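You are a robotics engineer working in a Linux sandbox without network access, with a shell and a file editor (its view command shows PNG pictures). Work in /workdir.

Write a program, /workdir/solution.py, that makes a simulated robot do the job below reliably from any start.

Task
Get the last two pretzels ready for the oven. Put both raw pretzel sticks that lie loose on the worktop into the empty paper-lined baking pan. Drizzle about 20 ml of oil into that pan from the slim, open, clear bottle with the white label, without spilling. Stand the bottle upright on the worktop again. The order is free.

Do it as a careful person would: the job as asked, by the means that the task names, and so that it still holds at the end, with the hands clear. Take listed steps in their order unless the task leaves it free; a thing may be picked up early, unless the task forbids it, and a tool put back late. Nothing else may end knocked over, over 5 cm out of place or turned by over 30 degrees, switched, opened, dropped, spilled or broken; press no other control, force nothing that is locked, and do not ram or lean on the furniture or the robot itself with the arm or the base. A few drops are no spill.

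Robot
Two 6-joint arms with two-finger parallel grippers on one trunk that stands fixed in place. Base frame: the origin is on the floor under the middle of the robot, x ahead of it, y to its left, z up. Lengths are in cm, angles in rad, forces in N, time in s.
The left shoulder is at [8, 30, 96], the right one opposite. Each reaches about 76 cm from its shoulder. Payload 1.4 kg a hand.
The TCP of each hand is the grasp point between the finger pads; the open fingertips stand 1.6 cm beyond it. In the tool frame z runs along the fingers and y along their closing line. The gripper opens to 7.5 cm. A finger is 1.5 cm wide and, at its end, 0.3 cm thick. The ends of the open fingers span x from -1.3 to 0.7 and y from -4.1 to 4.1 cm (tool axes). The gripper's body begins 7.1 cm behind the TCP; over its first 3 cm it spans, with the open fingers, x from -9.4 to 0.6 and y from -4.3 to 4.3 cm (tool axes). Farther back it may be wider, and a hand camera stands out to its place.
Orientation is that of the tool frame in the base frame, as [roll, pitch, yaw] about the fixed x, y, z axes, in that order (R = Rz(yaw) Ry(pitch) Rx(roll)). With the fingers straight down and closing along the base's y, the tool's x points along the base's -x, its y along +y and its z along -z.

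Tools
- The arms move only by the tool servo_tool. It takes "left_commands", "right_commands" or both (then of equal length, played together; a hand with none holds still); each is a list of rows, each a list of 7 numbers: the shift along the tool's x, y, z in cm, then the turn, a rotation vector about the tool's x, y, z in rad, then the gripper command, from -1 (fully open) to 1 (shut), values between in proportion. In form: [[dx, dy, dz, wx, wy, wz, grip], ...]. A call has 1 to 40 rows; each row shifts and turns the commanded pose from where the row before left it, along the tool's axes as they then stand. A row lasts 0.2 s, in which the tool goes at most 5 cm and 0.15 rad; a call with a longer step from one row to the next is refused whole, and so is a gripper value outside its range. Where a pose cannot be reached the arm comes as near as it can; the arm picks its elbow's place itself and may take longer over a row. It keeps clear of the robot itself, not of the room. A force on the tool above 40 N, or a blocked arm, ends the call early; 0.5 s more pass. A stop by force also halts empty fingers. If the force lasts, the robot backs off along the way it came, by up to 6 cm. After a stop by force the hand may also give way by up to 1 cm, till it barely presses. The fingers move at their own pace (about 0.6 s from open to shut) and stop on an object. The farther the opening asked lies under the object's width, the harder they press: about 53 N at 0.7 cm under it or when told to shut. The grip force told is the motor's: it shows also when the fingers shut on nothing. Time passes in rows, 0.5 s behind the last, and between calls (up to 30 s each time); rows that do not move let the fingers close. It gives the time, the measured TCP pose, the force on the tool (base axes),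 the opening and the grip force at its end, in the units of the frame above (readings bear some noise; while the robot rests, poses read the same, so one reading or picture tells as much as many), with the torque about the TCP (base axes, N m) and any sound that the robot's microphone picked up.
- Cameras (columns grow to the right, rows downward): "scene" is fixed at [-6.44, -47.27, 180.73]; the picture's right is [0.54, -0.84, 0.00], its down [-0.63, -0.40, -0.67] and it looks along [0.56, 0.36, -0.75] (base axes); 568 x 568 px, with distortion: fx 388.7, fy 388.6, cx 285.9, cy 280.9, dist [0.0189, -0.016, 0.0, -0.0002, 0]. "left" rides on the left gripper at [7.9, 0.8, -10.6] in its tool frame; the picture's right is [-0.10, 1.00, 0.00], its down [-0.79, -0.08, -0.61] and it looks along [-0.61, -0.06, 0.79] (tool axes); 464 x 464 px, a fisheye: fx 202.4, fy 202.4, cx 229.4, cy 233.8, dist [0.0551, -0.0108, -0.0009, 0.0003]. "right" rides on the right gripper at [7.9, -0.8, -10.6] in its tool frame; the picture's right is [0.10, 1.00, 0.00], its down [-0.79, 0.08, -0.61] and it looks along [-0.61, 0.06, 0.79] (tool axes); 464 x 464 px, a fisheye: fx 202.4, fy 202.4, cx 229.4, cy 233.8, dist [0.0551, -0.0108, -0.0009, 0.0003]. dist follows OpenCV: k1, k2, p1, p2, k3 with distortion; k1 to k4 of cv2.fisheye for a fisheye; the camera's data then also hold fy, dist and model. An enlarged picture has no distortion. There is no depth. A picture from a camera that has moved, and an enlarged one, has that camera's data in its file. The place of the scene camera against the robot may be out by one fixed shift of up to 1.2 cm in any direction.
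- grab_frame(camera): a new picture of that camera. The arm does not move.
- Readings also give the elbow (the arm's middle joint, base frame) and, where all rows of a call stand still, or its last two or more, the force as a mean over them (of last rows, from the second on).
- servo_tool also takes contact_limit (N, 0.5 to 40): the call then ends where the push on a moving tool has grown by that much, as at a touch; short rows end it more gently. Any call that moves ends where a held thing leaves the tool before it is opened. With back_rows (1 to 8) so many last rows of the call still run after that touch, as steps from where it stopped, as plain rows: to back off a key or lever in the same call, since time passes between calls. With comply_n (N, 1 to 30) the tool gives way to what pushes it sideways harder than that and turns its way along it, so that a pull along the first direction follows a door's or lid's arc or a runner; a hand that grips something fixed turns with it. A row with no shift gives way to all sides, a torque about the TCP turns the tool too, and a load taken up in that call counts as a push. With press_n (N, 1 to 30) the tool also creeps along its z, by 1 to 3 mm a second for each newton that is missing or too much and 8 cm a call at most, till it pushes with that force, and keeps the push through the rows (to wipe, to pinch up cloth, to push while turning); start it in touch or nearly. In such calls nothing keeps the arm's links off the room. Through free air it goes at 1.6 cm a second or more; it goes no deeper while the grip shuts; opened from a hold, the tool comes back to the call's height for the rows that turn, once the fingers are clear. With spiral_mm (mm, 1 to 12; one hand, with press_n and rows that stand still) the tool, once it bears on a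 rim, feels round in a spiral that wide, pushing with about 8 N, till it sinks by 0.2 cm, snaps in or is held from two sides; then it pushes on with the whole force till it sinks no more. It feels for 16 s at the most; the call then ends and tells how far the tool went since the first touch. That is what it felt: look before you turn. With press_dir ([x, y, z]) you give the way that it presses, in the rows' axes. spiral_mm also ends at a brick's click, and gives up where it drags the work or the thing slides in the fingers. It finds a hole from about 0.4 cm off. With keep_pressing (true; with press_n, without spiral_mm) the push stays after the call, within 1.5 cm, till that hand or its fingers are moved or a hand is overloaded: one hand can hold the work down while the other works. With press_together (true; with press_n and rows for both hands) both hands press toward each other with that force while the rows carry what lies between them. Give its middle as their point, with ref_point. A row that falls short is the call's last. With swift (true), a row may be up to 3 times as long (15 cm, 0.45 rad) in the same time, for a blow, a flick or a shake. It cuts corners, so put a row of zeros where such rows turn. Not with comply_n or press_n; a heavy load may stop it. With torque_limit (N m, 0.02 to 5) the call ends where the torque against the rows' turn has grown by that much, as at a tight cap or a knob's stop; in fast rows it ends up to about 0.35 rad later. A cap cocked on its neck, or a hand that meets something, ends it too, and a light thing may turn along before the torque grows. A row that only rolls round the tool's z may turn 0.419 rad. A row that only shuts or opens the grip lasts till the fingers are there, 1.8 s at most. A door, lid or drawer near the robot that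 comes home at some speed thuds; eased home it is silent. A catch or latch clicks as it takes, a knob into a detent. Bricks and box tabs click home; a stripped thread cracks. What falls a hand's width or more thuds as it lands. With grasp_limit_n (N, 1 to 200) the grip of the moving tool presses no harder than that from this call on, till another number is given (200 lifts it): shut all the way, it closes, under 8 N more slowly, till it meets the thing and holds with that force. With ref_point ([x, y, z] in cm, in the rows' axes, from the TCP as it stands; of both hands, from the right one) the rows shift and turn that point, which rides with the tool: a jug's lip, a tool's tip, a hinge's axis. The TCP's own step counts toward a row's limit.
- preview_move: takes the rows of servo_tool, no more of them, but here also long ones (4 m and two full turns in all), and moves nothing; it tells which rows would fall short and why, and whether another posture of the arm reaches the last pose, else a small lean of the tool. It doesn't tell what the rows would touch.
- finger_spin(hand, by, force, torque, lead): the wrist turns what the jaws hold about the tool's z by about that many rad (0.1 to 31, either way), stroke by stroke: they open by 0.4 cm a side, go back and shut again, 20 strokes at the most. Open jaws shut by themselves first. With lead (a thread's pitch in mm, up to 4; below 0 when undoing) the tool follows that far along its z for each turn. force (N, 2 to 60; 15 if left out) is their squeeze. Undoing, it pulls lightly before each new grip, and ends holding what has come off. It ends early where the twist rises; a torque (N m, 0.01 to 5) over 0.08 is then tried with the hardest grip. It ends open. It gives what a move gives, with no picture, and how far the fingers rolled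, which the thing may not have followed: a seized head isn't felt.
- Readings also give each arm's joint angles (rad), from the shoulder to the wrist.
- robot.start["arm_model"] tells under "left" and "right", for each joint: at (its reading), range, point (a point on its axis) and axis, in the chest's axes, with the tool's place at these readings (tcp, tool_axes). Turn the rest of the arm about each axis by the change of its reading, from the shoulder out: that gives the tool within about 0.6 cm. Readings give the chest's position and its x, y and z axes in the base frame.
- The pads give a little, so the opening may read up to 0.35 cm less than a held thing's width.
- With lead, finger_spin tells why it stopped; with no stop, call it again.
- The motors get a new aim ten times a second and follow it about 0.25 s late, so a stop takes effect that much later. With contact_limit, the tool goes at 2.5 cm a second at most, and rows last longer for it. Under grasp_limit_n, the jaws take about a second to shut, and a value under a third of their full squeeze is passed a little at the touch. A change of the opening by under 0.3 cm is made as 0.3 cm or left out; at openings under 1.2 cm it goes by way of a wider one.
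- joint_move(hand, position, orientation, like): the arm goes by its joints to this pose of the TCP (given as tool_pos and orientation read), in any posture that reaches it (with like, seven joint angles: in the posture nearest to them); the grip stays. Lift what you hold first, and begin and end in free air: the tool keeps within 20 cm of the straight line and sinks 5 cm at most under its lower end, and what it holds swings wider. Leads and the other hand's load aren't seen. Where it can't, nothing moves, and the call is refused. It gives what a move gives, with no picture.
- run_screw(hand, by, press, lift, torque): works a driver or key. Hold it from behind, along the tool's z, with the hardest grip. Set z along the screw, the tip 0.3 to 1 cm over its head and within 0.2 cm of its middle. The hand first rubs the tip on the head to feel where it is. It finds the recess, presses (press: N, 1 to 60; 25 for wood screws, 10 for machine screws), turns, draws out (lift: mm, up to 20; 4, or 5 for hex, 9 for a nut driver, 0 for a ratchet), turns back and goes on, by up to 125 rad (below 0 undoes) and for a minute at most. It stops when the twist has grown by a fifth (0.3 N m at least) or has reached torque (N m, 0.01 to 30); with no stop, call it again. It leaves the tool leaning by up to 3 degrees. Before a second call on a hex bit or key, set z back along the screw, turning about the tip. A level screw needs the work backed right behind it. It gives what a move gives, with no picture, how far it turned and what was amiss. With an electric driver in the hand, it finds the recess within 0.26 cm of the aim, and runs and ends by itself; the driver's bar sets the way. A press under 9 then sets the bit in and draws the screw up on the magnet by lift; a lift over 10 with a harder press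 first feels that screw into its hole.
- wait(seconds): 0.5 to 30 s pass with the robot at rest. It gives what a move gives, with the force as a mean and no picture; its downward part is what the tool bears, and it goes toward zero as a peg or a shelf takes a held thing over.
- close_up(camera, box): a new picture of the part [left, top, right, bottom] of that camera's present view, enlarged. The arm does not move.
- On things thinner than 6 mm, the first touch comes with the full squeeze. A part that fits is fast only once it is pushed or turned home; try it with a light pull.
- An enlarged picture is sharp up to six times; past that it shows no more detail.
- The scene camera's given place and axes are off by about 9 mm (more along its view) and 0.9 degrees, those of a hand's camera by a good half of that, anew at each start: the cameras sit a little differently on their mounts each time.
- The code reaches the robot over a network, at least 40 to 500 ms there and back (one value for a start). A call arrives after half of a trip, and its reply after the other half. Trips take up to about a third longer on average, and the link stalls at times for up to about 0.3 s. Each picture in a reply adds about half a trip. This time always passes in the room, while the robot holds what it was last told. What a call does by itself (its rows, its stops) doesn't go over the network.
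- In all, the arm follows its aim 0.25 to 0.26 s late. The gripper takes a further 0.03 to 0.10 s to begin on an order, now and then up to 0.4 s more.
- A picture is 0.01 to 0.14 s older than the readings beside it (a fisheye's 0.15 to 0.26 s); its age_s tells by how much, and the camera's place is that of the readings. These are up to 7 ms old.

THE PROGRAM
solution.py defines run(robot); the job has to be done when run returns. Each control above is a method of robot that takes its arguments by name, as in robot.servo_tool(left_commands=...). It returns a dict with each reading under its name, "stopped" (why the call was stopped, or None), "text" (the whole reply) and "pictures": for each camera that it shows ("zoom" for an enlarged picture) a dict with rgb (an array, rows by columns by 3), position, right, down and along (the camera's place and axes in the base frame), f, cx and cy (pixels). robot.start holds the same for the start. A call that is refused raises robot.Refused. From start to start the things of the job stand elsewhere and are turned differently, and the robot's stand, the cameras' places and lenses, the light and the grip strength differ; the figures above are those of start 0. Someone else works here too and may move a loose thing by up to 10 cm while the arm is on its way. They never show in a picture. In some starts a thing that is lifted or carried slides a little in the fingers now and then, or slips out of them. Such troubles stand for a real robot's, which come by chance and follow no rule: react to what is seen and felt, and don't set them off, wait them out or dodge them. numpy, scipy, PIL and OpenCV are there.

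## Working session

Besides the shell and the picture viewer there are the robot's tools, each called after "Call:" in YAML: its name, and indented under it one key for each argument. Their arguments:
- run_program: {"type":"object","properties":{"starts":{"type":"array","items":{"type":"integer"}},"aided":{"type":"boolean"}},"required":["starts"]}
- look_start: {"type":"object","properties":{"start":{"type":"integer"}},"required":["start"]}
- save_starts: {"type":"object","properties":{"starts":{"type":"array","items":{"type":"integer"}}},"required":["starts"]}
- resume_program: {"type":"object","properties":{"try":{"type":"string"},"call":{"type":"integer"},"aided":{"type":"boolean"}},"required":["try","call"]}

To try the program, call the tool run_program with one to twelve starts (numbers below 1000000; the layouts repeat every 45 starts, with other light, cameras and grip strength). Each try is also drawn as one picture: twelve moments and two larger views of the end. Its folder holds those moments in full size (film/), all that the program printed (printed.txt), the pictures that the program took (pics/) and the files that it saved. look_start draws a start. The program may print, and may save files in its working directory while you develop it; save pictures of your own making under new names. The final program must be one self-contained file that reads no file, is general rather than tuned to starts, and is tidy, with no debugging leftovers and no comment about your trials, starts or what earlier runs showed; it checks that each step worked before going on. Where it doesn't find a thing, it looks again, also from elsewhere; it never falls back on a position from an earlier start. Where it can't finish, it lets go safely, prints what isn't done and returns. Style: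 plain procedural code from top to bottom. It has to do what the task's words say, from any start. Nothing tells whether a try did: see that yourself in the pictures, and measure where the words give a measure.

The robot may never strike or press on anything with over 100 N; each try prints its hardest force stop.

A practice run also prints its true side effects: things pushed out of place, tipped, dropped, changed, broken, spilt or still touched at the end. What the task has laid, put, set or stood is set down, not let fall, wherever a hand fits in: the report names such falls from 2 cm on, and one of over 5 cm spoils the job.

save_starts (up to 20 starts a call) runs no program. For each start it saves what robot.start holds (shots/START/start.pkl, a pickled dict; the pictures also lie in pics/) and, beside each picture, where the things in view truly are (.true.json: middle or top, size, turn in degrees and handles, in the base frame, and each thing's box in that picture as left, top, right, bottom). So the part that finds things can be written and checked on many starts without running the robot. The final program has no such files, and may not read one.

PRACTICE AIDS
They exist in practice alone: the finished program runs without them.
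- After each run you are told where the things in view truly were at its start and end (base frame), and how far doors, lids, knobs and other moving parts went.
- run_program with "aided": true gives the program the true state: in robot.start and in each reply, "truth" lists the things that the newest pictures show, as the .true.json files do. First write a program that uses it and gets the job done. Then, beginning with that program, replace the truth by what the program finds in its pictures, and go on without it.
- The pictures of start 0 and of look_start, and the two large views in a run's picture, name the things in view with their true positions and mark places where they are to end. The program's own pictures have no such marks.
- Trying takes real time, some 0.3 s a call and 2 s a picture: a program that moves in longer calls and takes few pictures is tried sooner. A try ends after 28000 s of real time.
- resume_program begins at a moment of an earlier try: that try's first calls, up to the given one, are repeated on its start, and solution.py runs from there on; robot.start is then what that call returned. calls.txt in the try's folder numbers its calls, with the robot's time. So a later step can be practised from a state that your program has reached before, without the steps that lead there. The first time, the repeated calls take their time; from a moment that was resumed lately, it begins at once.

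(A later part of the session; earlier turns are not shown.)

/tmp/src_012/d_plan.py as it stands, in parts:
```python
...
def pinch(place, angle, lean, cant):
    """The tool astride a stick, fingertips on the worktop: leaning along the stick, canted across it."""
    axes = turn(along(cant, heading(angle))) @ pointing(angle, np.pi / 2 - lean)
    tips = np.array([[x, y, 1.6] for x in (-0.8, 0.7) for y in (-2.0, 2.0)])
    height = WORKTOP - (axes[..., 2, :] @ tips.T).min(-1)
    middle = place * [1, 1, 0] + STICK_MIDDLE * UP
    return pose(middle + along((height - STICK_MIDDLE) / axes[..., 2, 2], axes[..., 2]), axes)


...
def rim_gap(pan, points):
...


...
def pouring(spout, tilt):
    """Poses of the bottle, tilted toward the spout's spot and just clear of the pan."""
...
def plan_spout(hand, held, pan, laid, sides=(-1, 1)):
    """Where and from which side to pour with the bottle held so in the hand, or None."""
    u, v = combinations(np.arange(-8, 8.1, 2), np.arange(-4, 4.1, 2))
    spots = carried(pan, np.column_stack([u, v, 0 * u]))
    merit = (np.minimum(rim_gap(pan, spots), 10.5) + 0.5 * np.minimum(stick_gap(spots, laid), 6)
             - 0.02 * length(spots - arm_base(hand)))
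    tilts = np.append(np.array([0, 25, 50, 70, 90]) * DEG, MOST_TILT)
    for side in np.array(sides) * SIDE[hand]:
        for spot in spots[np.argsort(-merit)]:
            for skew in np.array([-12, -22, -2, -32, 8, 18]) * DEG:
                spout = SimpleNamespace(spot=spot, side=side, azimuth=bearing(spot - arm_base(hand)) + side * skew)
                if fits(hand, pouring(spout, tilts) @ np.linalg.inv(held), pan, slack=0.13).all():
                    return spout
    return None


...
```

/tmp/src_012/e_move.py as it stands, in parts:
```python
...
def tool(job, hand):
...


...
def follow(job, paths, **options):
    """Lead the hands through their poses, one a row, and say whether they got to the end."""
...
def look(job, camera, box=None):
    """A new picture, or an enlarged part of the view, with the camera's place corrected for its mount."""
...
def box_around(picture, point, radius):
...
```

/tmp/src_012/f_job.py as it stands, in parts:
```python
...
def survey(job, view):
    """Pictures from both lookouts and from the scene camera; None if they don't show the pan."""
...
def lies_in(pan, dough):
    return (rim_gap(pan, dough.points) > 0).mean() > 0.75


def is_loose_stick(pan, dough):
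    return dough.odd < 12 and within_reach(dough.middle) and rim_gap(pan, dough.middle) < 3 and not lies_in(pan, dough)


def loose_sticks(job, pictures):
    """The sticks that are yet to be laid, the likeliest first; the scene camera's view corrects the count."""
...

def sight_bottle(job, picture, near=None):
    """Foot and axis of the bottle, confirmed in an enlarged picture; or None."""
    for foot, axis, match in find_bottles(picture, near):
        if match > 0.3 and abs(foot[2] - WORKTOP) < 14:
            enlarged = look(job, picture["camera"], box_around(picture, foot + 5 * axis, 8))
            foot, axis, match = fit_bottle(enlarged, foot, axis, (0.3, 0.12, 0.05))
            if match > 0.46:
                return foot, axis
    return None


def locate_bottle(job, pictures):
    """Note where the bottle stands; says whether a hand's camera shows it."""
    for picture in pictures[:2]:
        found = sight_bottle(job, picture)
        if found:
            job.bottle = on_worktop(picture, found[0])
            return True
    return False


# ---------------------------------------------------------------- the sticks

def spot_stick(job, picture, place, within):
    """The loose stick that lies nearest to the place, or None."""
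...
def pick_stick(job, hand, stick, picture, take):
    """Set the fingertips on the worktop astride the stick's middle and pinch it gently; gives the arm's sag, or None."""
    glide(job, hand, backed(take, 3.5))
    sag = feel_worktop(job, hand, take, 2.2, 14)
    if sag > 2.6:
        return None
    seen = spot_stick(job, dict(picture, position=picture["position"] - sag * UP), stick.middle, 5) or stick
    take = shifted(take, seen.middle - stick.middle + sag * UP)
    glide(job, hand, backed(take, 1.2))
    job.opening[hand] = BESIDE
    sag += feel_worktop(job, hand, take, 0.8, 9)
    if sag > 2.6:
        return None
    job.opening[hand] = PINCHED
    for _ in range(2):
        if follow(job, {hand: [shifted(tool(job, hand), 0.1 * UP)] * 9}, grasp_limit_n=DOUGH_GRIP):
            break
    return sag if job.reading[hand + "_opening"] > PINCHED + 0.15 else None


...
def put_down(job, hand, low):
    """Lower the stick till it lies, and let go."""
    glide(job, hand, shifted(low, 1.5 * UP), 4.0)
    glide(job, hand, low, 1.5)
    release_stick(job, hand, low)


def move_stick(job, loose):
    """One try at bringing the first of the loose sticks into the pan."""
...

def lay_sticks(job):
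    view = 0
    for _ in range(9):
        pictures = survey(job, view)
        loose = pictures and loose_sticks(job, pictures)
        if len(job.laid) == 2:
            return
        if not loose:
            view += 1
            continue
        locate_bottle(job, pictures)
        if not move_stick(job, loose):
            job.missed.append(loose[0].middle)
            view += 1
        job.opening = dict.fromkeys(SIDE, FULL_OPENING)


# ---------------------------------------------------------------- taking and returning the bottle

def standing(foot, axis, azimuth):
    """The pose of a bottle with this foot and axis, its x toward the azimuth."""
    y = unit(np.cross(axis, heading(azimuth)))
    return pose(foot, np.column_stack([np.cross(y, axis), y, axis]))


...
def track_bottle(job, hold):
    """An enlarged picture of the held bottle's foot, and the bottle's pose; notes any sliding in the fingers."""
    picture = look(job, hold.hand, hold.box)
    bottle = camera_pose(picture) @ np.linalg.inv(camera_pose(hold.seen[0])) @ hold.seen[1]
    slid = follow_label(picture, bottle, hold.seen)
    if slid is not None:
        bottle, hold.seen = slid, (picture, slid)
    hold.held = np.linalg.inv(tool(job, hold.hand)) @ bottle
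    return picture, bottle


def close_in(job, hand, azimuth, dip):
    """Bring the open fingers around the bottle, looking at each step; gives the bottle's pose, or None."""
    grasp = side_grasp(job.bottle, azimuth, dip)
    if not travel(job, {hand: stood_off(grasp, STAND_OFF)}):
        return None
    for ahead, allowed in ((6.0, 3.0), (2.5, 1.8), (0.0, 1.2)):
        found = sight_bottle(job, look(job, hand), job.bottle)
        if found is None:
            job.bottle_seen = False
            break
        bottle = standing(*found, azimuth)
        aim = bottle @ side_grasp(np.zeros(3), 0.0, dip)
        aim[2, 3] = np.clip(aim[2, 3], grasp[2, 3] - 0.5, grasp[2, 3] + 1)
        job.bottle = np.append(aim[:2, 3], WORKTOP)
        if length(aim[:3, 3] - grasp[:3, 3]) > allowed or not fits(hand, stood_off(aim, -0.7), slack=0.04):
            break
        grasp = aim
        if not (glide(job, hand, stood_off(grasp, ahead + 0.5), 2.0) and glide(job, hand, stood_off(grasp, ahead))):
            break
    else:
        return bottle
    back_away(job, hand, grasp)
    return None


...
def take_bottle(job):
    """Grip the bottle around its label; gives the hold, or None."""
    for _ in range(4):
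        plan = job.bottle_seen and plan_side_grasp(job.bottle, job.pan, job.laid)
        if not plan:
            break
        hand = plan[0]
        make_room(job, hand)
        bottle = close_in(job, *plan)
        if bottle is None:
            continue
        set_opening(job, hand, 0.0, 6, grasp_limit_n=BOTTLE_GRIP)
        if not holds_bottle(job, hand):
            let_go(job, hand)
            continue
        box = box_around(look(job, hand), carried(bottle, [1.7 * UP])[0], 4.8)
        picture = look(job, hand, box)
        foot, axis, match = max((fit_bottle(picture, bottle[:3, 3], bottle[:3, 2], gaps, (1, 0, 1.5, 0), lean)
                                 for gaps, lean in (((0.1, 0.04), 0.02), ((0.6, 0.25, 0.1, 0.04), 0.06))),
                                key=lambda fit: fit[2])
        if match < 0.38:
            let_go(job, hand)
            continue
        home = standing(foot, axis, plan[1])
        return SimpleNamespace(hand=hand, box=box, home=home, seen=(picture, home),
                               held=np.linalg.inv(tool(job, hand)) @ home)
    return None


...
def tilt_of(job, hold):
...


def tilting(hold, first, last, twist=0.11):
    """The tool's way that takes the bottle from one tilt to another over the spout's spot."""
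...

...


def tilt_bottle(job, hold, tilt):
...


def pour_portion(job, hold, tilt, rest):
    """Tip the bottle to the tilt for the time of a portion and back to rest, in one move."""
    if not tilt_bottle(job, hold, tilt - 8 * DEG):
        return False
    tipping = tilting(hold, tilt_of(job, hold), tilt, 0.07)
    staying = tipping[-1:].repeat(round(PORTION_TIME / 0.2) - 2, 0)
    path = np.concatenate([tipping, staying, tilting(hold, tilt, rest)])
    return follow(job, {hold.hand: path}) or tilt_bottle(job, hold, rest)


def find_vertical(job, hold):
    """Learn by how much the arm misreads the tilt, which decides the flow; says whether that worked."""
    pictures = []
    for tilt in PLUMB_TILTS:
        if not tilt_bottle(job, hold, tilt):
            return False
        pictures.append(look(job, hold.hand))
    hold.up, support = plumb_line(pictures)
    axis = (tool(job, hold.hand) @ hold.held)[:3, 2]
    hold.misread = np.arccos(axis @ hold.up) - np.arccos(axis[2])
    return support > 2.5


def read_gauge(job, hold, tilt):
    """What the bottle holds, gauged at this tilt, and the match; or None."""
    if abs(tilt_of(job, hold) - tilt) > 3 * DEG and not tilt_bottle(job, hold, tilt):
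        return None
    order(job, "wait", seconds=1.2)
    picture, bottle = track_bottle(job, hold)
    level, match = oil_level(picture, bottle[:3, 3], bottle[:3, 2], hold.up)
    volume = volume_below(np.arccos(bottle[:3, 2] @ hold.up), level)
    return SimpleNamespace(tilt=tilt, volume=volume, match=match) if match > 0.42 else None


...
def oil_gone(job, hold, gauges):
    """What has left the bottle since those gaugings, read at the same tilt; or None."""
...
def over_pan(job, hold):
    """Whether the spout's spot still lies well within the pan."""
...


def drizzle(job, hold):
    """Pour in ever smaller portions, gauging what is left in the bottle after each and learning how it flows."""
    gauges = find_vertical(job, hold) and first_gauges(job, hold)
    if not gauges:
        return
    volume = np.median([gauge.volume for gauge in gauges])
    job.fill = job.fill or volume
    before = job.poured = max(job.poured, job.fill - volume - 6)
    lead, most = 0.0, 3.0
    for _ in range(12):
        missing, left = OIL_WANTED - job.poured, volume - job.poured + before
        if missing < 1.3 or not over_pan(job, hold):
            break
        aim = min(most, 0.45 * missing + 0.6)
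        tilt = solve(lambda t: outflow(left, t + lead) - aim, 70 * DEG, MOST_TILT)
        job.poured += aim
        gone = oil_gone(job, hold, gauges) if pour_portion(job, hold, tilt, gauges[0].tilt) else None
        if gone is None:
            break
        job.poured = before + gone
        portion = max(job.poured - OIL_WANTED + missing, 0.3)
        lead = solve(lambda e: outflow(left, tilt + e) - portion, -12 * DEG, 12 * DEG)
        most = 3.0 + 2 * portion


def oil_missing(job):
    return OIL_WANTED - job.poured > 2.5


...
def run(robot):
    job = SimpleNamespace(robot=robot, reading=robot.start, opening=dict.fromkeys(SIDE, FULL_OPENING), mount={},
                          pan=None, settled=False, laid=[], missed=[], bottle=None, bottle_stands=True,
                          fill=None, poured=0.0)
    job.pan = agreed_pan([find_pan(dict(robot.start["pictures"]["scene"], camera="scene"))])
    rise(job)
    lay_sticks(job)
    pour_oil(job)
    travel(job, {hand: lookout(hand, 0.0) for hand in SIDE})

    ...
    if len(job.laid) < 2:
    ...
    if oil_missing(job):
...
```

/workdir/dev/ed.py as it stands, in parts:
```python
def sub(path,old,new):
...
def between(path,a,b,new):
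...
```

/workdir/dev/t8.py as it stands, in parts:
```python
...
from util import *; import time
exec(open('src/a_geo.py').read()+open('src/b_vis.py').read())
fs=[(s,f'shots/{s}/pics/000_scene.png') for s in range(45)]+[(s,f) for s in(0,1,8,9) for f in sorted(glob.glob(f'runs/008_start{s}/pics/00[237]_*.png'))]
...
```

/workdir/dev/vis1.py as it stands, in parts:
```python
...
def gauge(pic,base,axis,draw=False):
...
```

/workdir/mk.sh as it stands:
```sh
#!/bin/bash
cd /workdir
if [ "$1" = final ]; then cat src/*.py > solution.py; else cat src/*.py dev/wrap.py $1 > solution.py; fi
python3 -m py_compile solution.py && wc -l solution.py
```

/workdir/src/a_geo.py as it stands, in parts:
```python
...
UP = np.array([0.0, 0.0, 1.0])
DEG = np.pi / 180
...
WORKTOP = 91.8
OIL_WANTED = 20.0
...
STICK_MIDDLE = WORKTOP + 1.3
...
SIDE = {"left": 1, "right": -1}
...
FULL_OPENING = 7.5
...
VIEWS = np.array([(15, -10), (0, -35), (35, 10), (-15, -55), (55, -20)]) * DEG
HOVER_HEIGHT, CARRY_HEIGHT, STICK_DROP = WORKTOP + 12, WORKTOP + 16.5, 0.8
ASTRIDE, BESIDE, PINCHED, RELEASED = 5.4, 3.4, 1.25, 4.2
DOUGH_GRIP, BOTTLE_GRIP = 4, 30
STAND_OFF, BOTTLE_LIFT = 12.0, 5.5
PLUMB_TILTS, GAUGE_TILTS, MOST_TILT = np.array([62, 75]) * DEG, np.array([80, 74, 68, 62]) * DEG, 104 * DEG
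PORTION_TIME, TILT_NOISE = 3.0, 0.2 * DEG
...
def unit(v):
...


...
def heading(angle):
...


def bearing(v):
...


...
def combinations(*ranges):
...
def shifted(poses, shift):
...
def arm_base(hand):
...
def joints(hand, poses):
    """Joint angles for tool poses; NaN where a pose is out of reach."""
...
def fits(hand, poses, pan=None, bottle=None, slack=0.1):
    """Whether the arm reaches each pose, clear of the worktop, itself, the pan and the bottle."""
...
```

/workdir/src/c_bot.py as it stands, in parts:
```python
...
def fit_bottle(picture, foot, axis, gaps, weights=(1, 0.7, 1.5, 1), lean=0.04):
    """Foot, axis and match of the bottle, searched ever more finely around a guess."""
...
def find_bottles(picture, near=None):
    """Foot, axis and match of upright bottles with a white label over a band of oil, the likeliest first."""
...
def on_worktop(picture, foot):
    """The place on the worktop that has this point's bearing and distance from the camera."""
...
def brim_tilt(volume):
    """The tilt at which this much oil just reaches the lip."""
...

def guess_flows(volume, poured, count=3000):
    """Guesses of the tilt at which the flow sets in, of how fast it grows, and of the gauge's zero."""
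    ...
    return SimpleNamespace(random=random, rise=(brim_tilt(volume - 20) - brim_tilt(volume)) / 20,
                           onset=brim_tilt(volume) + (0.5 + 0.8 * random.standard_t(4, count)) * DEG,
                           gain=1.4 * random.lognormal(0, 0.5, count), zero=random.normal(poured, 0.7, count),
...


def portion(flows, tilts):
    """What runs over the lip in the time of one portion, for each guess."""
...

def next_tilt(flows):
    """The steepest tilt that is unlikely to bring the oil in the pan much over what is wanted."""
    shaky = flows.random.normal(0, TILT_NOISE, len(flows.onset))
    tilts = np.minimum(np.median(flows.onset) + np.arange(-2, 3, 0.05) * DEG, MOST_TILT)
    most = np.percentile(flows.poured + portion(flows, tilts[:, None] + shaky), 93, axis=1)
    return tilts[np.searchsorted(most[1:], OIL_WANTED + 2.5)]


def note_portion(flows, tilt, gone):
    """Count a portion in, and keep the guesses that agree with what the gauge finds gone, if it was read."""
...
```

```bash
cd /workdir && cat src/b_vis.py; cat dev/p9.py; cat dev/wrap.py
```

```text
# ---------------------------------------------------------------- pictures

def camera_pose(picture):
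    axes = np.column_stack([picture["right"], picture["down"], picture["along"]])
    return pose(np.asarray(picture["position"], float), axes)


def project(picture, points):
    """Pixels of base frame points, and whether they fall within the picture."""
    camera = camera_pose(picture)
    x, y, z = np.moveaxis((points - camera[:3, 3]) @ camera[:3, :3], -1, 0)
    k = picture.get("dist")
    if picture.get("model") == "fisheye":
        radius = np.hypot(x, y) + 1e-9
        angle = np.arctan2(radius, z)
        scale = angle * np.polyval([k[3], k[2], k[1], k[0], 1], angle ** 2) / radius
        x, y, seen = x * scale, y * scale, angle < 1.03
    else:
        x, y = x / np.maximum(z, 1e-3), y / np.maximum(z, 1e-3)
        square = x * x + y * y
        seen = (z > 0) & (square < 2)
        if k is not None:
            scale = np.polyval([k[4], k[1], k[0], 1], np.minimum(square, 2))
            x, y = x * scale, y * scale
    pixels = np.stack([picture["f"] * x + picture["cx"], picture.get("fy", picture["f"]) * y + picture["cy"]], -1)
    return pixels, seen & (pixels > 1).all(-1) & (pixels < np.array(picture["rgb"].shape[1::-1]) - 2).all(-1)


def sample(picture, image, points):
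    """The image's values at a table of base frame points, and whether they are in view."""
    pixels, seen = project(picture, points)
    return cv2.remap(image, np.clip(pixels, -1, 4000).astype(np.float32), None, cv2.INTER_LINEAR), seen


def log_colours(picture, blur, erase=0):
    """Log colours, so that differences don't depend on the light; dark print up to erase px is removed."""
    image = np.log(picture["rgb"].astype(np.float32) + 12)
    if erase > 1:
        image = cv2.morphologyEx(image, cv2.MORPH_CLOSE, disc(erase))
    return cv2.GaussianBlur(image, (0, 0), blur)


def disc(size):
    return cv2.getStructuringElement(cv2.MORPH_ELLIPSE, (int(size) | 1,) * 2)


def yellow(colours):
    return (colours[..., 0] + colours[..., 1]) / 2 - colours[..., 2]


def pink(colours):
    """Sets the paper apart from the worktop, in warm light as in cold."""
    return colours[..., 0] - 1.6 * colours[..., 1] + 0.6 * colours[..., 2]


def ground_grid(height, cell):
    x, y = np.meshgrid(np.arange(15, 95, cell), np.arange(-85, 85, cell), indexing="ij")
    return np.dstack([x, y, np.full_like(x, height)])


def worktop_white(picture, image):
    """The log colour of the pale surfaces around the robot."""
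    colours, seen = sample(picture, image, ground_grid(WORKTOP, 2.0)[5:-8])
    colours = colours[seen] if seen.sum() > 20 else image.reshape(-1, 3)
    return np.median(colours[colours[:, 2] >= np.percentile(colours[:, 2], 65)], axis=0)


def search(score, mean, spread, rounds=8, count=300):
    """Climb to the best score by drawing ever closer around the best guesses."""
    random = np.random.default_rng(0)
    mean, cover = np.array(mean, float), np.diag(np.square(spread))
    for _ in range(rounds):
        guesses = random.multivariate_normal(mean, cover, count)
        guesses[0] = mean
        best = guesses[np.argsort(-score(guesses))[:count // 10]]
        cover = 0.25 * cover + 0.375 * ((best - mean).T @ (best - mean) / len(best) + np.cov(best.T))
        mean = best.mean(0)
    return mean, float(score(mean[None])[0])


def straight_edges(picture):
    """The rays to both ends of each straight edge in a fisheye picture, apart from those of the gripper."""
    grey = cv2.cvtColor(np.sqrt(picture["rgb"] * 255.0).astype(np.uint8), cv2.COLOR_RGB2GRAY)
    ends = cv2.createLineSegmentDetector().detect(grey)[0]
    ends = np.reshape([] if ends is None else ends, (-1, 2, 2)) - [picture["cx"], picture["cy"]]
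    flat, angles = ends / [picture["f"], picture["fy"]], np.linspace(0, 1.3, 300)
    angle = np.interp(length(flat), angles * np.polyval([*picture["dist"][::-1], 1], angles ** 2), angles)
    rays = np.dstack([along(np.sin(angle), unit(flat)), np.cos(angle)])
    middle = rays.mean(1)
    keep = (length(rays[:, 0] - rays[:, 1]) > 0.05) & (middle[:, 2] > 0.48)
    keep &= (middle[:, 1] < -0.15) | (np.abs(middle[:, 0]) > 0.62)
    return rays[keep] @ camera_pose(picture)[:3, :3].T


def plumb_line(pictures):
    """The true vertical as a hand's camera sees it, from the room's square edges; and how much edge backs it."""
    a, b = np.moveaxis(np.concatenate([straight_edges(picture) for picture in pictures]), 1, 0)
    size, normal, middle = length(a - b), unit(np.cross(a, b)), unit(a + b)

    def room(g):
        return turn(g * [1, 1, 0]) @ turn(g * UP)

    def score(g, blur):
        axes = room(g)
        off = ((normal @ axes) ** 2 / np.maximum(1 - (middle @ axes) ** 2, 0.05)).min(-1)
        return np.exp(-0.5 * off / (blur ** 2 + (0.0015 / size) ** 2)) @ size

    guesses = np.column_stack(combinations(np.arange(-8, 9, 2), np.arange(-8, 9, 2), np.arange(-44, 45, 2))) * DEG
    guess, _ = search(lambda g: score(g, 0.015), guesses[score(guesses, 0.025).argmax()], [0.03] * 3, 5, 150)
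    guess, support = search(lambda g: score(g, 0.007), guess, [0.01] * 3, 5, 150)
    return room(guess) @ UP, support / len(pictures)


# ---------------------------------------------------------------- finding the pan

def paper_outline(inset):
    """Points along the paper's four sides, in the pan's axes."""
    (a, b), s, t = PAPER_HALF - inset, np.linspace(-17, 17, 10), np.linspace(-10.5, 10.5, 10)
    return np.array([[u, v, 0] for v in (-b, b) for u in s] + [[u, v, 0] for u in (-a, a) for v in t])


def paper_layers(picture):
    """How pink each pixel is, whether it is pale, and whether it may show paper or worktop at all."""
    image = log_colours(picture, 1.5)
    colours = image - worktop_white(picture, image)
    lit = colours.mean(-1) > -0.6
    tint = np.where(lit, np.maximum(yellow(colours), -0.03), 2).astype(np.float32)
    dough = (cv2.morphologyEx(tint, cv2.MORPH_TOPHAT, np.ones((81, 81))) > 0.11) & (tint < 0.45)
    free = cv2.dilate(dough.astype(np.uint8), disc(5)) == 0
    pale = lit & free & (np.abs(yellow(colours)) < 0.27) & (np.abs(pink(colours)) < 0.11)
    return np.dstack([np.clip(pink(colours), -0.1, 0.1), pale, free]).astype(np.float32)


def paper_score(picture, layers, poses, gap):
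    """How well sheets at these poses match an evenly pink patch: in all, and side by side."""
    u, v = combinations(np.linspace(-15, 15, 5), np.linspace(-9, 9, 4))
    face, seen = sample(picture, layers, carried(poses, np.column_stack([u, v, 0 * u])))
    weight = face[..., 1] * seen + 1e-3
    tint = np.average(face[..., 0], 1, weight)[:, None]
    uneven = np.average(np.abs(face[..., 0] - tint), 1, weight)
    foreign = ((face[..., 2] - face[..., 1]) * seen).mean(1)
    (inner, seen_in), (outer, seen_out) = (sample(picture, layers, carried(poses, paper_outline(g))) for g in (gap, -gap))
    paper_in, paper_out = (s[..., 1] * (1 + np.tanh((s[..., 0] - tint + 0.016) / 0.012)) / 2 for s in (inner, outer))
    border = paper_in * (outer[..., 1] - paper_out + 0.4 * (outer[..., 2] - outer[..., 1])) * seen_in * seen_out
    wrong = (inner[..., 1] - paper_in) * seen_in + paper_out * seen_out
    sides = (border - 0.4 * wrong).reshape(len(poses), 4, -1).mean(-1)
    return sides.mean(1) - 0.25 * foreign - 8 * uneven, sides


def find_pan(picture, near=None):
    """The pan's pose (x along its length) and how sure that is, from 0 to 1."""
    layers = paper_layers(picture)
    x, y, yaw = combinations(np.arange(32, 76, 2.5), np.arange(-55, 56, 2.5), np.arange(0, 180, 9) * DEG)
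    if near is not None:
        close = (np.hypot(x - near[0, 3], y - near[1, 3]) < 15) & (np.abs(wrapped(yaw - bearing(near[:3, 0]), np.pi)) < 0.6)
        x, y, yaw = x[close], y[close], yaw[close]
    eye = camera_pose(picture)[:3, 3]
    sway = 3 * DEG if picture.get("model") == "fisheye" else 0.7 * DEG

    def placed(g):
        """Sheets at x, y, yaw, as they appear to a camera that is out of level."""
        out_of_level = turn(np.column_stack([g[:, 3], g[:, 4], 0 * g[:, 0]]))
        middle = np.column_stack([g[:, 0], g[:, 1], np.full(len(g), PAPER_EDGE)]) - eye
        return pose(eye + (out_of_level @ middle[..., None])[..., 0], out_of_level @ turn(along(g[:, 2], UP)))

    def score(g, gap):
        return paper_score(picture, layers, placed(g), gap)[0] - 0.01 * dot(g[:, 3:], g[:, 3:]) / sway ** 2

    guesses = np.column_stack([x, y, yaw, 0 * x, 0 * x])
    scores, fits_found = score(guesses, 3.0), []
    for _ in range(3):
        guess = guesses[scores.argmax()]
        scores[(length(guesses[:, :2] - guess[:2]) < 12) & (np.abs(wrapped(yaw - guess[2], np.pi)) < 0.6)] = -9
        fits_found.append(search(lambda g: score(g, 2.2), guess, [4, 4, 0.1, sway, sway], 7, 200))
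    guess, _ = max(fits_found, key=lambda fit: fit[1])
    guess, _ = search(lambda g: score(g, 1.2), guess, [1.5, 1.5, 0.03, sway / 2, sway / 2], 6, 200)
    sure, sides = paper_score(picture, layers, placed(guess[None]), 1.8)
    pinned = min(sides[0, :2].max(), sides[0, 2:].max()) > 0.25
    return pose(np.array([guess[0], guess[1], WORKTOP]), turn(guess[2] * UP)), max(float(sure[0]), 0) * pinned


# ---------------------------------------------------------------- finding the sticks

def find_dough(picture):
    """Dough-coloured patches on the worktop; "odd" tells how unlike a straight stick each is."""
    cell = 0.4
    image = log_colours(picture, 0.7)
    grid = ground_grid(STICK_MIDDLE, cell)
    colours, seen = sample(picture, image, grid)
    colours = cv2.GaussianBlur(colours - worktop_white(picture, image).astype(np.float32), (0, 0), 0.8)
    lit = seen & (colours.mean(-1) > -0.8)
    tint = np.where(lit, yellow(colours), 2).astype(np.float32)
    excess = np.where(lit, tint - cv2.morphologyEx(tint, cv2.MORPH_OPEN, disc(9 / cell)), 0)
    hue = (colours[..., 0] - colours[..., 1]) / np.maximum(colours[..., 1] - colours[..., 2], 0.01)
    dough = (excess > 0.11) & (tint < 0.85) & (hue < 0.75)
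    dough = cv2.morphologyEx(dough.astype(np.uint8), cv2.MORPH_OPEN, disc(1.2 / cell))
    count, labels, stats, _ = cv2.connectedComponentsWithStats(dough)
    patches = []
    for label in range(1, count):
        area = stats[label, cv2.CC_STAT_AREA] * cell ** 2
        if not 8 < area < 160:
            continue
        blob = labels == label
        points = grid[blob]
        direction = np.linalg.eigh(np.cov(points.T))[1][:, -1]
        run = points @ direction
        ends = np.percentile(run, [0.5, 99.5])
        span = ends[1] - ends[0]
        odd = (((span - 2 * STICK_HALF) / 3) ** 2 + ((area / span - 2.9) / 1.2) ** 2
               + ((np.median(excess[blob]) - 0.19) / 0.055) ** 2 + ((np.median(hue[blob]) - 0.38) / 0.12) ** 2)
        patches.append(SimpleNamespace(middle=points[np.abs(run - ends.mean()) < 2.5].mean(0), angle=bearing(direction),
                                       points=points[::len(points) // 25], area=area, odd=odd))
    return patches


from lg import *
import time
rs=np.random.default_rng(1)
def trial(lead,G,p,jit,noise):
    V=85; f=guess_flows(V,0.0); P=0; b=rs.normal(0,noise*0.7); seq=[]
    for n in range(14):
        if OIL_WANTED-f.poured.mean()<1.3: break
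        t=next_tilt(f); tt=t/DEG+lead+rs.normal(0,jit); P0=P
        for _ in range(30): P+=min(G*max(0,tt-91.6-0.058*P)**p*0.1,8)
        note_portion(f,t,P+b+rs.normal(0,noise)); seq.append(round(P-P0,1))
    return P,f.poured.mean(),seq
t=time.time()
for lead in (-3.5,-2,-1,-0.5,0,0.7,1.5):
    R=[trial(lead+rs.normal(0,0.1),1.5*rs.lognormal(0,0.3),rs.uniform(1.7,2.8),0.2,1.1) for _ in range(20)]
    P=np.array([r[0] for r in R]); print(lead,'P %.1f+-%.1f [%.1f %.1f] n %.1f'%(P.mean(),P.std(),P.min(),P.max(),np.mean([len(r[2]) for r in R])),[float(x) for x in R[0][2]])
print((time.time()-t)/140)


# ---- development log
import pickle as _pickle, sys as _sys, time as _time, traceback as _tb
_LOG = []
def _plain(v):
    if isinstance(v, dict): return {k: _plain(x) for k, x in v.items() if k not in ('rgb', 'robot', 'reading', 'arm_model')}
    if isinstance(v, SimpleNamespace): return SimpleNamespace(**_plain(vars(v)))
    if isinstance(v, (list, tuple)): return [_plain(x) for x in v]
    if isinstance(v, np.ndarray): return v.copy()
    if callable(v): return None
    return v
def _trace(name):
    f = globals()[name]
    def g(*a, **k):
        callers = [x.name for x in _tb.extract_stack()[:-1] if x.name not in ('g', '<listcomp>', '<genexpr>', '<lambda>')][-4:]
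        t = _time.process_time()
        r = f(*a, **k)
        _LOG.append(dict(f=name, by=callers, a=_plain(a[1:] if name == 'order' else a), k=_plain(k), r=_plain(r), cpu=_time.process_time() - t))
        return r
    globals()[name] = g
for _n in ('order look find_pan find_dough find_bottles fit_bottle mount_error oil_level plumb_line follow_label find_vertical check_pan oil_gone first_gauges survey line_up pick_stick feel_worktop carry_stick put_down '
           'move_stick take_bottle close_in track_bottle read_gauge tilt_bottle pour_portion drizzle stand_bottle sight_bottle plan_sticks plan_transfer plan_side_grasp watch_pan settle_pan loose_sticks').split():
    if _n in globals(): _trace(_n)
_run = run
def run(robot):
    t = _time.time()
    _LOG.append(dict(f='start', by=[], a=[], k={}, r=_plain(robot.start), cpu=0))
    try: _run(robot)
    except Exception: print(_tb.format_exc()[-700:])
    finally:
        _pickle.dump(_LOG, open('log.pkl', 'wb')); print('real %.0f s' % (_time.time() - t))
```

```bash
cd /workdir/dev && cat ed.py lg.py | head -60; cat > p10.py <<'EOF'
from lg import *
import time, sys, lg
G_=guess_flows.__globals__
def mk(pc,cap,share,add,off,sc,pp):
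    def gf(volume, poured, count=1500):
        random = np.random.default_rng(0)
        return SimpleNamespace(random=random, rise=(brim_tilt(volume - 20) - brim_tilt(volume)) / 20,
                           onset=brim_tilt(volume) + (off + sc * random.standard_t(4, count)) * DEG,
                           gain=1.4 * random.lognormal(0, 0.5, count), zero=random.normal(poured, 0.7, count),
                           poured=np.full(count, float(poured)))
    def nt(flows):
        shaky = flows.random.normal(0, TILT_NOISE, len(flows.onset))
        tilts = np.minimum(np.median(flows.onset) + np.arange(-2, 3, 0.1) * DEG, MOST_TILT)
        most = np.percentile(portion(flows, tilts[:, None] + shaky), pp, axis=1)
        return tilts[np.searchsorted(most[1:], share*(OIL_WANTED-flows.poured.mean())+add)]
    return gf,nt
def trial(gf,nt,rs,lead,G,p,jit,noise):
    V=85; f=gf(V,0.0); P=0; b=rs.normal(0,noise*0.7); seq=[]
    for n in range(16):
        if OIL_WANTED-f.poured.mean()<1.0: break
        t=nt(f); tt=t/DEG+lead+rs.normal(0,jit); P0=P
        for _ in range(30): P+=min(G*max(0,tt-91.6-0.058*P)**p*0.1,8)
        note_portion(f,t,P+b+rs.normal(0,noise)); seq.append(round(P-P0,1))
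    return P,f.poured.mean(),seq
for par in [(0,0,0.6,1.0,0.3,0.9,90),(0,0,0.5,1.5,0.3,0.9,90),(0,0,0.45,1.5,0.3,0.9,85)]:
    gf,nt=mk(*par); rs=np.random.default_rng(1); print(par)
    for lead in (-3.5,-1.5,-0.5,0.5,1.5,2.2):
        R=[trial(gf,nt,rs,lead+rs.normal(0,0.1),1.5*rs.lognormal(0,0.3),rs.uniform(1.7,2.8),0.2,1.1) for _ in range(14)]
        P=np.array([r[0] for r in R]); print(' ',lead,'P %.1f+-%.1f [%.1f %.1f] n %.1f'%(P.mean(),P.std(),P.min(),P.max(),np.mean([len(r[2]) for r in R])),[float(x) for x in R[0][2]])
EOF
export OMP_NUM_THREADS=1; time python3 p10.py
```

```text
def sub(path,old,new):
    path='/workdir/src/'+path; s=open(path).read(); assert s.count(old)==1,(path,old,s.count(old)); open(path,'w').write(s.replace(old,new))
def between(path,a,b,new):
    path='/workdir/src/'+path; s=open(path).read(); i=s.index(a); j=s.index(b,i) if b else len(s); open(path,'w').write(s[:i]+new+s[j:])
import sys; sys.path.insert(0,'/workdir/dev')
from util import *
exec(parts('a','b','c','d','e','f','g','h'))
np.set_printoptions(precision=1,suppress=True,linewidth=200)
def log(run):
    L=pickle.load(open(glob.glob(f'/workdir/runs/{run}/log.pkl')[0],'rb'))
    files=sorted(f for f in glob.glob(f'/workdir/runs/{run}/pics/*.png') if not os.path.basename(f).startswith('000'))
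    i=0; reading=L[0]['r']; truth=[]; pic=None; n=0; known={}
    for e in L:
        if e['f']=='order':
            n+=1; r=e['r']
            if 'left_tool_pos' in r: reading=r
            if r.get('pictures'): pic=files[i] if i<len(files) else None; i+=1; truth=r.get('truth',[])
        e.update(reading=reading,truth=truth,file=pic,n=n,t=reading['time_s'])
        key=lambda p:(p['camera'],tuple(np.round(p['along'],5)),p['f'],p['cx'])
        if e['f']=='start': known[key(dict(e['r']['pictures']['scene'],camera='scene'))]=(f'/workdir/runs/{run}/pics/000_scene.png',e['r'].get('truth',[]))
        if e['f']=='look': known[key(e['r'])]=(pic,truth)
        for x in e['a']:
            if isinstance(x,dict) and 'camera' in x: e['file'],e['truth']=known[key(x)]; e['pic']=x
    return L
def pic_of(e):
    p=dict(e['r'] if e['f']=='look' else e['pic']); p['rgb']=load(e['file'])['rgb']; p['name']=e['file']; return p
def tr(e,name): return [t for t in e['truth'] if t['name']==name]
def tool_of(e,hand): return tool(SimpleNamespace(reading=e['reading']),hand)
def stick_angle(t):
    k=np.array(t['corners'])[:,:2]; return bearing(np.linalg.svd(k-k.mean(0))[2][0])
def num(e): return os.path.basename(e['file'])[:-4] if e['file'] else ''
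(0, 0, 0.6, 1.0, 0.3, 0.9, 90)
  -3.5 P 19.4+-1.0 [18.1 21.5] n 9.9 [0.0, 0.0, 0.4, 9.0, 3.7, 3.0, 1.5, 0.7, 1.0, 2.3]
  -1.5 P 19.4+-1.1 [17.0 20.5] n 8.1 [0.0, 0.0, 5.9, 5.6, 5.9, 2.2, 0.8]
  -0.5 P 19.9+-1.1 [16.9 21.6] n 8.3 [2.5, 3.7, 3.9, 3.6, 3.4, 0.3, 0.0, 1.0, 0.3, 0.9]
  0.5 P 19.8+-1.1 [17.0 22.2] n 5.9 [7.6, 9.4, 0.1, 0.5, 1.3, 0.1, 0.2, 1.1, 1.6, 0.2]
  1.5 P 20.7+-1.5 [18.2 23.9] n 2.6 [21.7]
  2.2 P 28.6+-3.9 [19.9 34.0] n 1.1 [34.0]
(0, 0, 0.5, 1.5, 0.3, 0.9, 90)
  -3.5 P 19.6+-1.1 [16.4 21.0] n 10.0 [0.0, 0.0, 0.0, 3.4, 4.6, 4.8, 2.8, 1.3, 1.9, 2.1]
  -1.5 P 19.4+-1.0 [16.6 21.1] n 8.0 [0.0, 0.1, 12.2, 1.6, 1.1, 1.2, 2.4, 1.0]
  -0.5 P 19.7+-1.0 [17.7 21.5] n 7.4 [1.4, 3.0, 5.0, 3.5, 4.2, 0.2, 0.0, 1.4, 0.2, 1.1]
  0.5 P 20.2+-1.1 [18.2 22.5] n 6.3 [4.0, 6.4, 1.8, 2.4, 1.6, 3.9]
  1.5 P 20.5+-1.3 [18.2 23.3] n 3.3 [13.9, 3.2, 0.8, 1.4]
  2.2 P 25.9+-3.6 [18.2 31.1] n 1.1 [31.1]
(0, 0, 0.45, 1.5, 0.3, 0.9, 85)
  -3.5 P 19.3+-1.1 [17.1 21.8] n 9.6 [0.0, 0.0, 0.0, 6.0, 4.4, 3.9, 2.5, 0.9, 1.6, 2.4]
  -1.5 P 19.6+-1.0 [18.3 21.4] n 7.7 [0.0, 1.0, 8.0, 3.8, 0.1, 1.3, 1.0, 3.1, 1.0]
  -0.5 P 20.3+-1.3 [18.0 22.5] n 7.1 [1.8, 3.0, 2.9, 1.7, 6.9, 1.2, 1.4]
  0.5 P 20.6+-1.0 [18.7 22.2] n 5.4 [10.3, 4.7, 6.4]
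  1.5 P 21.6+-2.6 [18.4 27.8] n 2.0 [17.2, 2.5]
  2.2 P 27.8+-5.2 [20.9 37.3] n 1.1 [34.3]
real	1m12.016s
user	1m1.626s
sys	0m9.799s
```

```bash
cd /workdir/dev && cat > /tmp/e1.py <<'EOF'
from ed import *
sub('c_bot.py','onset=brim_tilt(volume) + (0.5 + 0.8 * random.standard_t(4, count)) * DEG,','onset=brim_tilt(volume) + (0.1 + 0.9 * random.standard_t(4, count)) * DEG,')
between('c_bot.py','def next_tilt','def note_portion','''def next_tilt(flows):
    """The steepest tilt that is unlikely to give much more than half of the oil that is missing."""
    shaky = flows.random.normal(0, TILT_NOISE, len(flows.onset))
    tilts = np.minimum(np.median(flows.onset) + np.arange(-2, 3, 0.1) * DEG, MOST_TILT)
    most = np.percentile(portion(flows, tilts[:, None] + shaky), 90, axis=1)
    return tilts[np.searchsorted(most[1:], (OIL_WANTED - flows.poured.mean()) / 2 + 1.5)]


''')
sub('c_bot.py','count=3000','count=2000')
between('f_job.py','def pour_portion','def find_vertical','''def pour_portion(job, hold, tilt, rest):
    """Tip the bottle to the tilt for the time of a portion and back to rest, in one move."""
    tipping = tilting(hold, tilt_of(job, hold), tilt, 0.07)
    staying = tipping[-1:].repeat(round(PORTION_TIME / 0.2) - 2, 0)
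    path = np.concatenate([tipping, staying, tilting(hold, tilt, rest)])
    return follow(job, {hold.hand: path}) or tilt_bottle(job, hold, rest)


''')
between('f_job.py','    volume = np.median([gauge.volume for gauge in gauges])\n    job.fill','def oil_missing','''    flows = guess_flows(np.median([gauge.volume for gauge in gauges]), job.poured)
    for _ in range(16):
        if job.poured > OIL_WANTED - 1 or not over_pan(job, hold):
            break
        tilt = next_tilt(flows)
        if not tilt_bottle(job, hold, tilt - 8 * DEG):
            break
        gone = oil_gone(job, hold, gauges) if pour_portion(job, hold, tilt, gauges[0].tilt) else None
        note_portion(flows, tilt, gone)
        job.poured = flows.poured.mean()
        if gone is None:
            break


''')
sub('f_job.py','''bottle_stands=True,
                          fill=None, poured=0.0)''','''bottle_seen=False,
                          bottle_stands=True, poured=0.0)''')
sub('f_job.py','if match > 0.42 else None','if match > 0.45 else None')
# grip
sub('a_geo.py','WORKTOP + 12, WORKTOP + 16.5, 0.8','WORKTOP + 12, WORKTOP + 15, 0.8')
sub('a_geo.py','5.4, 3.4, 1.25, 4.2','5.4, 3.4, 0.9, 4.2')
sub('a_geo.py','BOTTLE_GRIP = 4, 30','BOTTLE_GRIP = 2.5, 30')
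sub('f_job.py','> PINCHED + 0.15 else None','> PINCHED + 0.3 else None')
sub('d_plan.py','middle = place * [1, 1, 0] + STICK_MIDDLE * UP','middle = place * [1, 1, 0] - 0.7 * heading(angle) + STICK_MIDDLE * UP')
sub('f_job.py','''    """Lower the stick till it lies, and let go."""
''','''    """Lower the stick till it lies, and let go; fingers that have lost it stay above it."""
    if job.reading[hand + "_opening"] < PINCHED + 0.1:
        low = shifted(low, 2.5 * UP)
''')
# bookkeeping
sub('f_job.py','return (rim_gap(pan, dough.points) > 0).mean() > 0.75','return np.percentile(rim_gap(pan, dough.points), 10) > -2.5')
sub('f_job.py','dough.odd < 12','dough.odd < 7.5')
# bottle
between('f_job.py','def sight_bottle','# ---------------------------------------------------------------- the sticks','''def sight_bottle(job, picture, near=None):
    """Foot and axis of the bottle, confirmed in an enlarged picture; or None."""
    best, bar = None, 0.5 if near is None else 0.42
    for foot, axis, match in find_bottles(picture, near):
        if bar < 0.6 and match > 0.3 and abs(foot[2] - WORKTOP) < 14:
            enlarged = look(job, picture["camera"], box_around(picture, foot + 5 * axis, 8))
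            foot, axis, match = fit_bottle(enlarged, foot, axis, (0.3, 0.12, 0.05))
            if match > bar:
                best, bar = (foot, axis), match
    return best


def locate_bottle(job, pictures):
    """Note where the bottle stands, seeking first where it last stood; says whether a hand's camera shows it."""
    for near in [None] if job.bottle is None else [job.bottle, None]:
        for picture in pictures[:2]:
            found = sight_bottle(job, picture, near)
            if found:
                job.bottle = on_worktop(picture, found[0])
                return True
    return False


''')
between('f_job.py','def lay_sticks','# ---------------------------------------------------------------- taking','''def lay_sticks(job):
    """Bring the sticks in one by one, and look from elsewhere whenever something isn't found or a try fails."""
    view = 0
    for _ in range(12):
        pictures = survey(job, view)
        loose = pictures and loose_sticks(job, pictures)
        if len(job.laid) == 2:
            return
        if not loose or not (locate_bottle(job, pictures) or job.bottle is not None or view > 3):
            view += 1
        elif not move_stick(job, loose):
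            job.missed.append(loose[0].middle)
            view += 1
        job.opening = dict.fromkeys(SIDE, FULL_OPENING)


''')
sub('f_job.py','''def standing(foot, axis, azimuth):
    """The pose of a bottle with this foot and axis, its x toward the azimuth."""
    y = unit(np.cross(axis, heading(azimuth)))''','''def bottle_pose(foot, axis, ahead):
    """The pose of a bottle with this foot and axis, its x turned to what is ahead."""
    y = unit(np.cross(axis, ahead))''')
sub('f_job.py','bottle = standing(*found, azimuth)','bottle = bottle_pose(*found, heading(azimuth))')
sub('f_job.py','home = standing(foot, axis, plan[1])','home = bottle_pose(foot, axis, tool(job, hand)[:3, 2])')
sub('f_job.py','''    hold.held = np.linalg.inv(tool(job, hold.hand)) @ bottle
''','''    now = tool(job, hold.hand)
    hold.held = np.linalg.inv(now) @ bottle_pose(bottle[:3, 3], bottle[:3, 2], now[:3, 2])
''')
sub('d_plan.py','''    for side in np.array(sides) * SIDE[hand]:
        for spot in spots[np.argsort(-merit)]:
            for skew in np.array([-12, -22, -2, -32, 8, 18]) * DEG:
                spout = SimpleNamespace(spot=spot, side=side, azimuth=bearing(spot - arm_base(hand)) + side * skew)
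                if fits(hand, pouring(spout, tilts) @ np.linalg.inv(held), pan, slack=0.13).all():
                    return spout
''','''    for side, least_bend in zip(*combinations(np.array(sides) * SIDE[hand], [0.9, 0.0])):
        for spot in spots[np.argsort(-merit)]:
            for skew in np.array([-12, -22, -2, -32, 8, 18]) * DEG:
                spout = SimpleNamespace(spot=spot, side=side, azimuth=bearing(spot - arm_base(hand)) + side * skew)
                way = pouring(spout, tilts) @ np.linalg.inv(held)
                if fits(hand, way, pan, slack=0.13).all() and joints(hand, way)[:, 2].min() > least_bend:
                    return spout
''')
EOF
python3 /tmp/e1.py 2>&1 | tail -3; PYTHONPATH=. python3 /tmp/e1.py 2>&1 | tail -3; cd ..; grep -n "standing(" src/*.py; ls dev; cat dev/tl.py
```

```text
  File "/tmp/e1.py", line 1, in <module>
    from ed import *
ModuleNotFoundError: No module named 'ed'
b1.py
b2.py
b3.py
b3new.py
b4.py
b5.py
b6.py
b7.py
e1.py
e2.py
e3.py
e4.py
e5.py
ed.py
g1.py
g2.py
g3.py
g4.py
g5.py
g6.py
g7.py
g8.py
h1.py
h10.py
h2.py
h3.py
h4.py
h5.py
h6.py
h7.py
h8.py
h9.py
k1.py
k10.py
k11.py
k12.py
k2.py
k3.py
k4.py
k5.py
k6.py
k7.py
k8.py
k9.py
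lg.py
lib0.py
m1.py
mont.py
mv.py
p1.py
p10.py
p2.py
p3.py
p4.py
p5.py
p6.py
p7.py
p8.py
p9.py
t1.py
t10.py
t11.py
t2.py
t3.py
t4.py
t5.py
t6.py
t7.py
t8.py
t9.py
tl.py
util.py
vis0.py
vis1.py
wrap.py
x1.py
xmk.sh
from lg import *
what=sys.argv[2] if len(sys.argv)>2 else 'psbo'; lo,hi=(map(float,sys.argv[3:5]) if len(sys.argv)>4 else (0,1e9))
def panerr(P,e):
    t=tr(e,'parchment sheet'); b=tr(e,'baking pan')
    return 'err %s %.0f'%(P[:2,3]-b[0]['centre'][:2],wrapped(bearing(P[:3,0])-(b[0]['yaw']+90)*DEG,np.pi)/DEG) if b else 'at %s'%P[:2,3]
for run in sorted(d.split('/')[-2] for d in glob.glob('/workdir/runs/%s/log.pkl'%sys.argv[1])):
  print('==',run); Q=[]; PQ=[]; last=None
  for e in log(run):
    f,r,a=e['f'],e['r'],e['a']; o=None; by=e['by'][-1] if e['by'] else ''
    if f=='find_pan':
        PQ.append(round(r[1],2))
        if tr(e,'baking pan'): last=e
    if f=='fit_bottle' and by!='find_bottles': Q.append(round(r[2],2))
    if not lo<=e['t']<=hi: continue
    if f=='find_pan' and 'P' in what: o='pan %s %s q%.2f %s'%(by,num(e),r[1],panerr(r[0],e))
    if f in('watch_pan','settle_pan'):
        if 'p' in what: o='%s %s %s %s %s'%(f[:5],by,r,PQ,panerr(a[0].pan,last or e) if a[0].pan is not None else '')
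        PQ=[]
    if f=='find_dough' and ('S' in what or 's' in what and by=='spot_stick'):
        o='sticks %s %s'%(e['by'][-2] if by=='spot_stick' else by,num(e)); T=tr(e,'pretzel stick')
        for s in sorted([s for s in r if within_reach(s.middle)],key=lambda s:s.odd)[:2]:
            t=min(T,key=lambda t:length(s.middle-t['centre'])) if T else None
            o+=' (%s odd%.1f)'%('e%s %.0f'%(s.middle[:2]-t['centre'][:2],wrapped(s.angle-stick_angle(t),np.pi)/DEG) if t and length(s.middle-t['centre'])<9 else 'X%s'%s.middle[:2],s.odd)
    if f=='feel_worktop' and ('s' in what or 'h' in what): o='feel %s %.2f lean %.0f cant %.0f'%(a[1],r,lean_of(a[2])/DEG,np.arcsin(a[2][2,1])/DEG)
    if f=='move_stick' and ('s' in what or 'h' in what or not r): o='MOVE %s'%r
    if f in('line_up','plan_sticks','plan_transfer','plan_side_grasp','take_bottle','close_in','carry_stick','pick_stick','survey') and r is None: o=f+' None'
    if f=='loose_sticks' and not r: o='no loose; laid %d'%len(a[0].laid)
    if f=='sight_bottle':
        t=tr(e,'oil bottle')
        if 'b' in what and (by!='locate_bottle' or 'B' in what or not r):
            o='sight %s %s '%(by,num(e))
            if r: o+='%s lean %s'%('err %s'%(r[0]+10.3*r[1]-t[0]['centre']) if t else r[0],r[1][:2]/DEG)
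            o+=' q %s'%Q
        Q=[]
    if f=='take_bottle':
        if r and 'b' in what: o='TAKEN %s %s box %s'%(r.hand,Q,r.box)
        Q=[]
    if f=='follow_label' and r is not None and ('b' in what or 'o' in what): o='SLID %s %s %s'%(num(e),np.round((np.linalg.inv(a[1])@r)[:3,3],2).tolist(),turn_between(a[1],r)/DEG)
    if f=='follow_label' and r is None and e['cpu']>0.3: o='LOST '+num(e)
    if f=='plumb_line' and 'o' in what: o='plumb %s support %.1f'%(r[0][:2]/DEG,r[1])
    if f=='find_vertical' and 'o' in what: o='misread %.1f side %d'%(a[1].misread/DEG,a[1].spout.side)
    if f=='mount_error' and 'm' in what: o='mount %s %.2f'%(np.round(r[0],2).tolist(),r[1])
    if f=='oil_level' and 'o' in what:
        t=tr(e,'oil bottle'); tilt=np.arccos(a[2]@a[3])
        o='oil %s tilt %.1f (%s) q%.2f V %.1f'%(num(e),tilt/DEG,t[0]['tilt'] if t else '',r[1],volume_below(tilt,r[0]))
    if f=='pour_portion' and 'o' in what: o='PORTION %.1f %s'%(a[2]/DEG,r)
    if f=='order':
        if r.get('stopped'): o='STOP %s %s'%(e['by'][-4:-1],r['stopped'][:70])
        for k in r:
            if 'reach' in k or 'sound' in k or 'hear' in k or 'microphone' in k: o=(o or '')+' NOTE %s %s %s'%(e['by'][-4:-2],k[:12],str(r[k])[:90])
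    if o: print('%3d %5.1f'%(e['n'],e['t']),o)
```

```bash
cd /workdir && ./mk.sh && python3 -m pyflakes solution.py 2>/dev/null | head
```

```text
1551 solution.py
```

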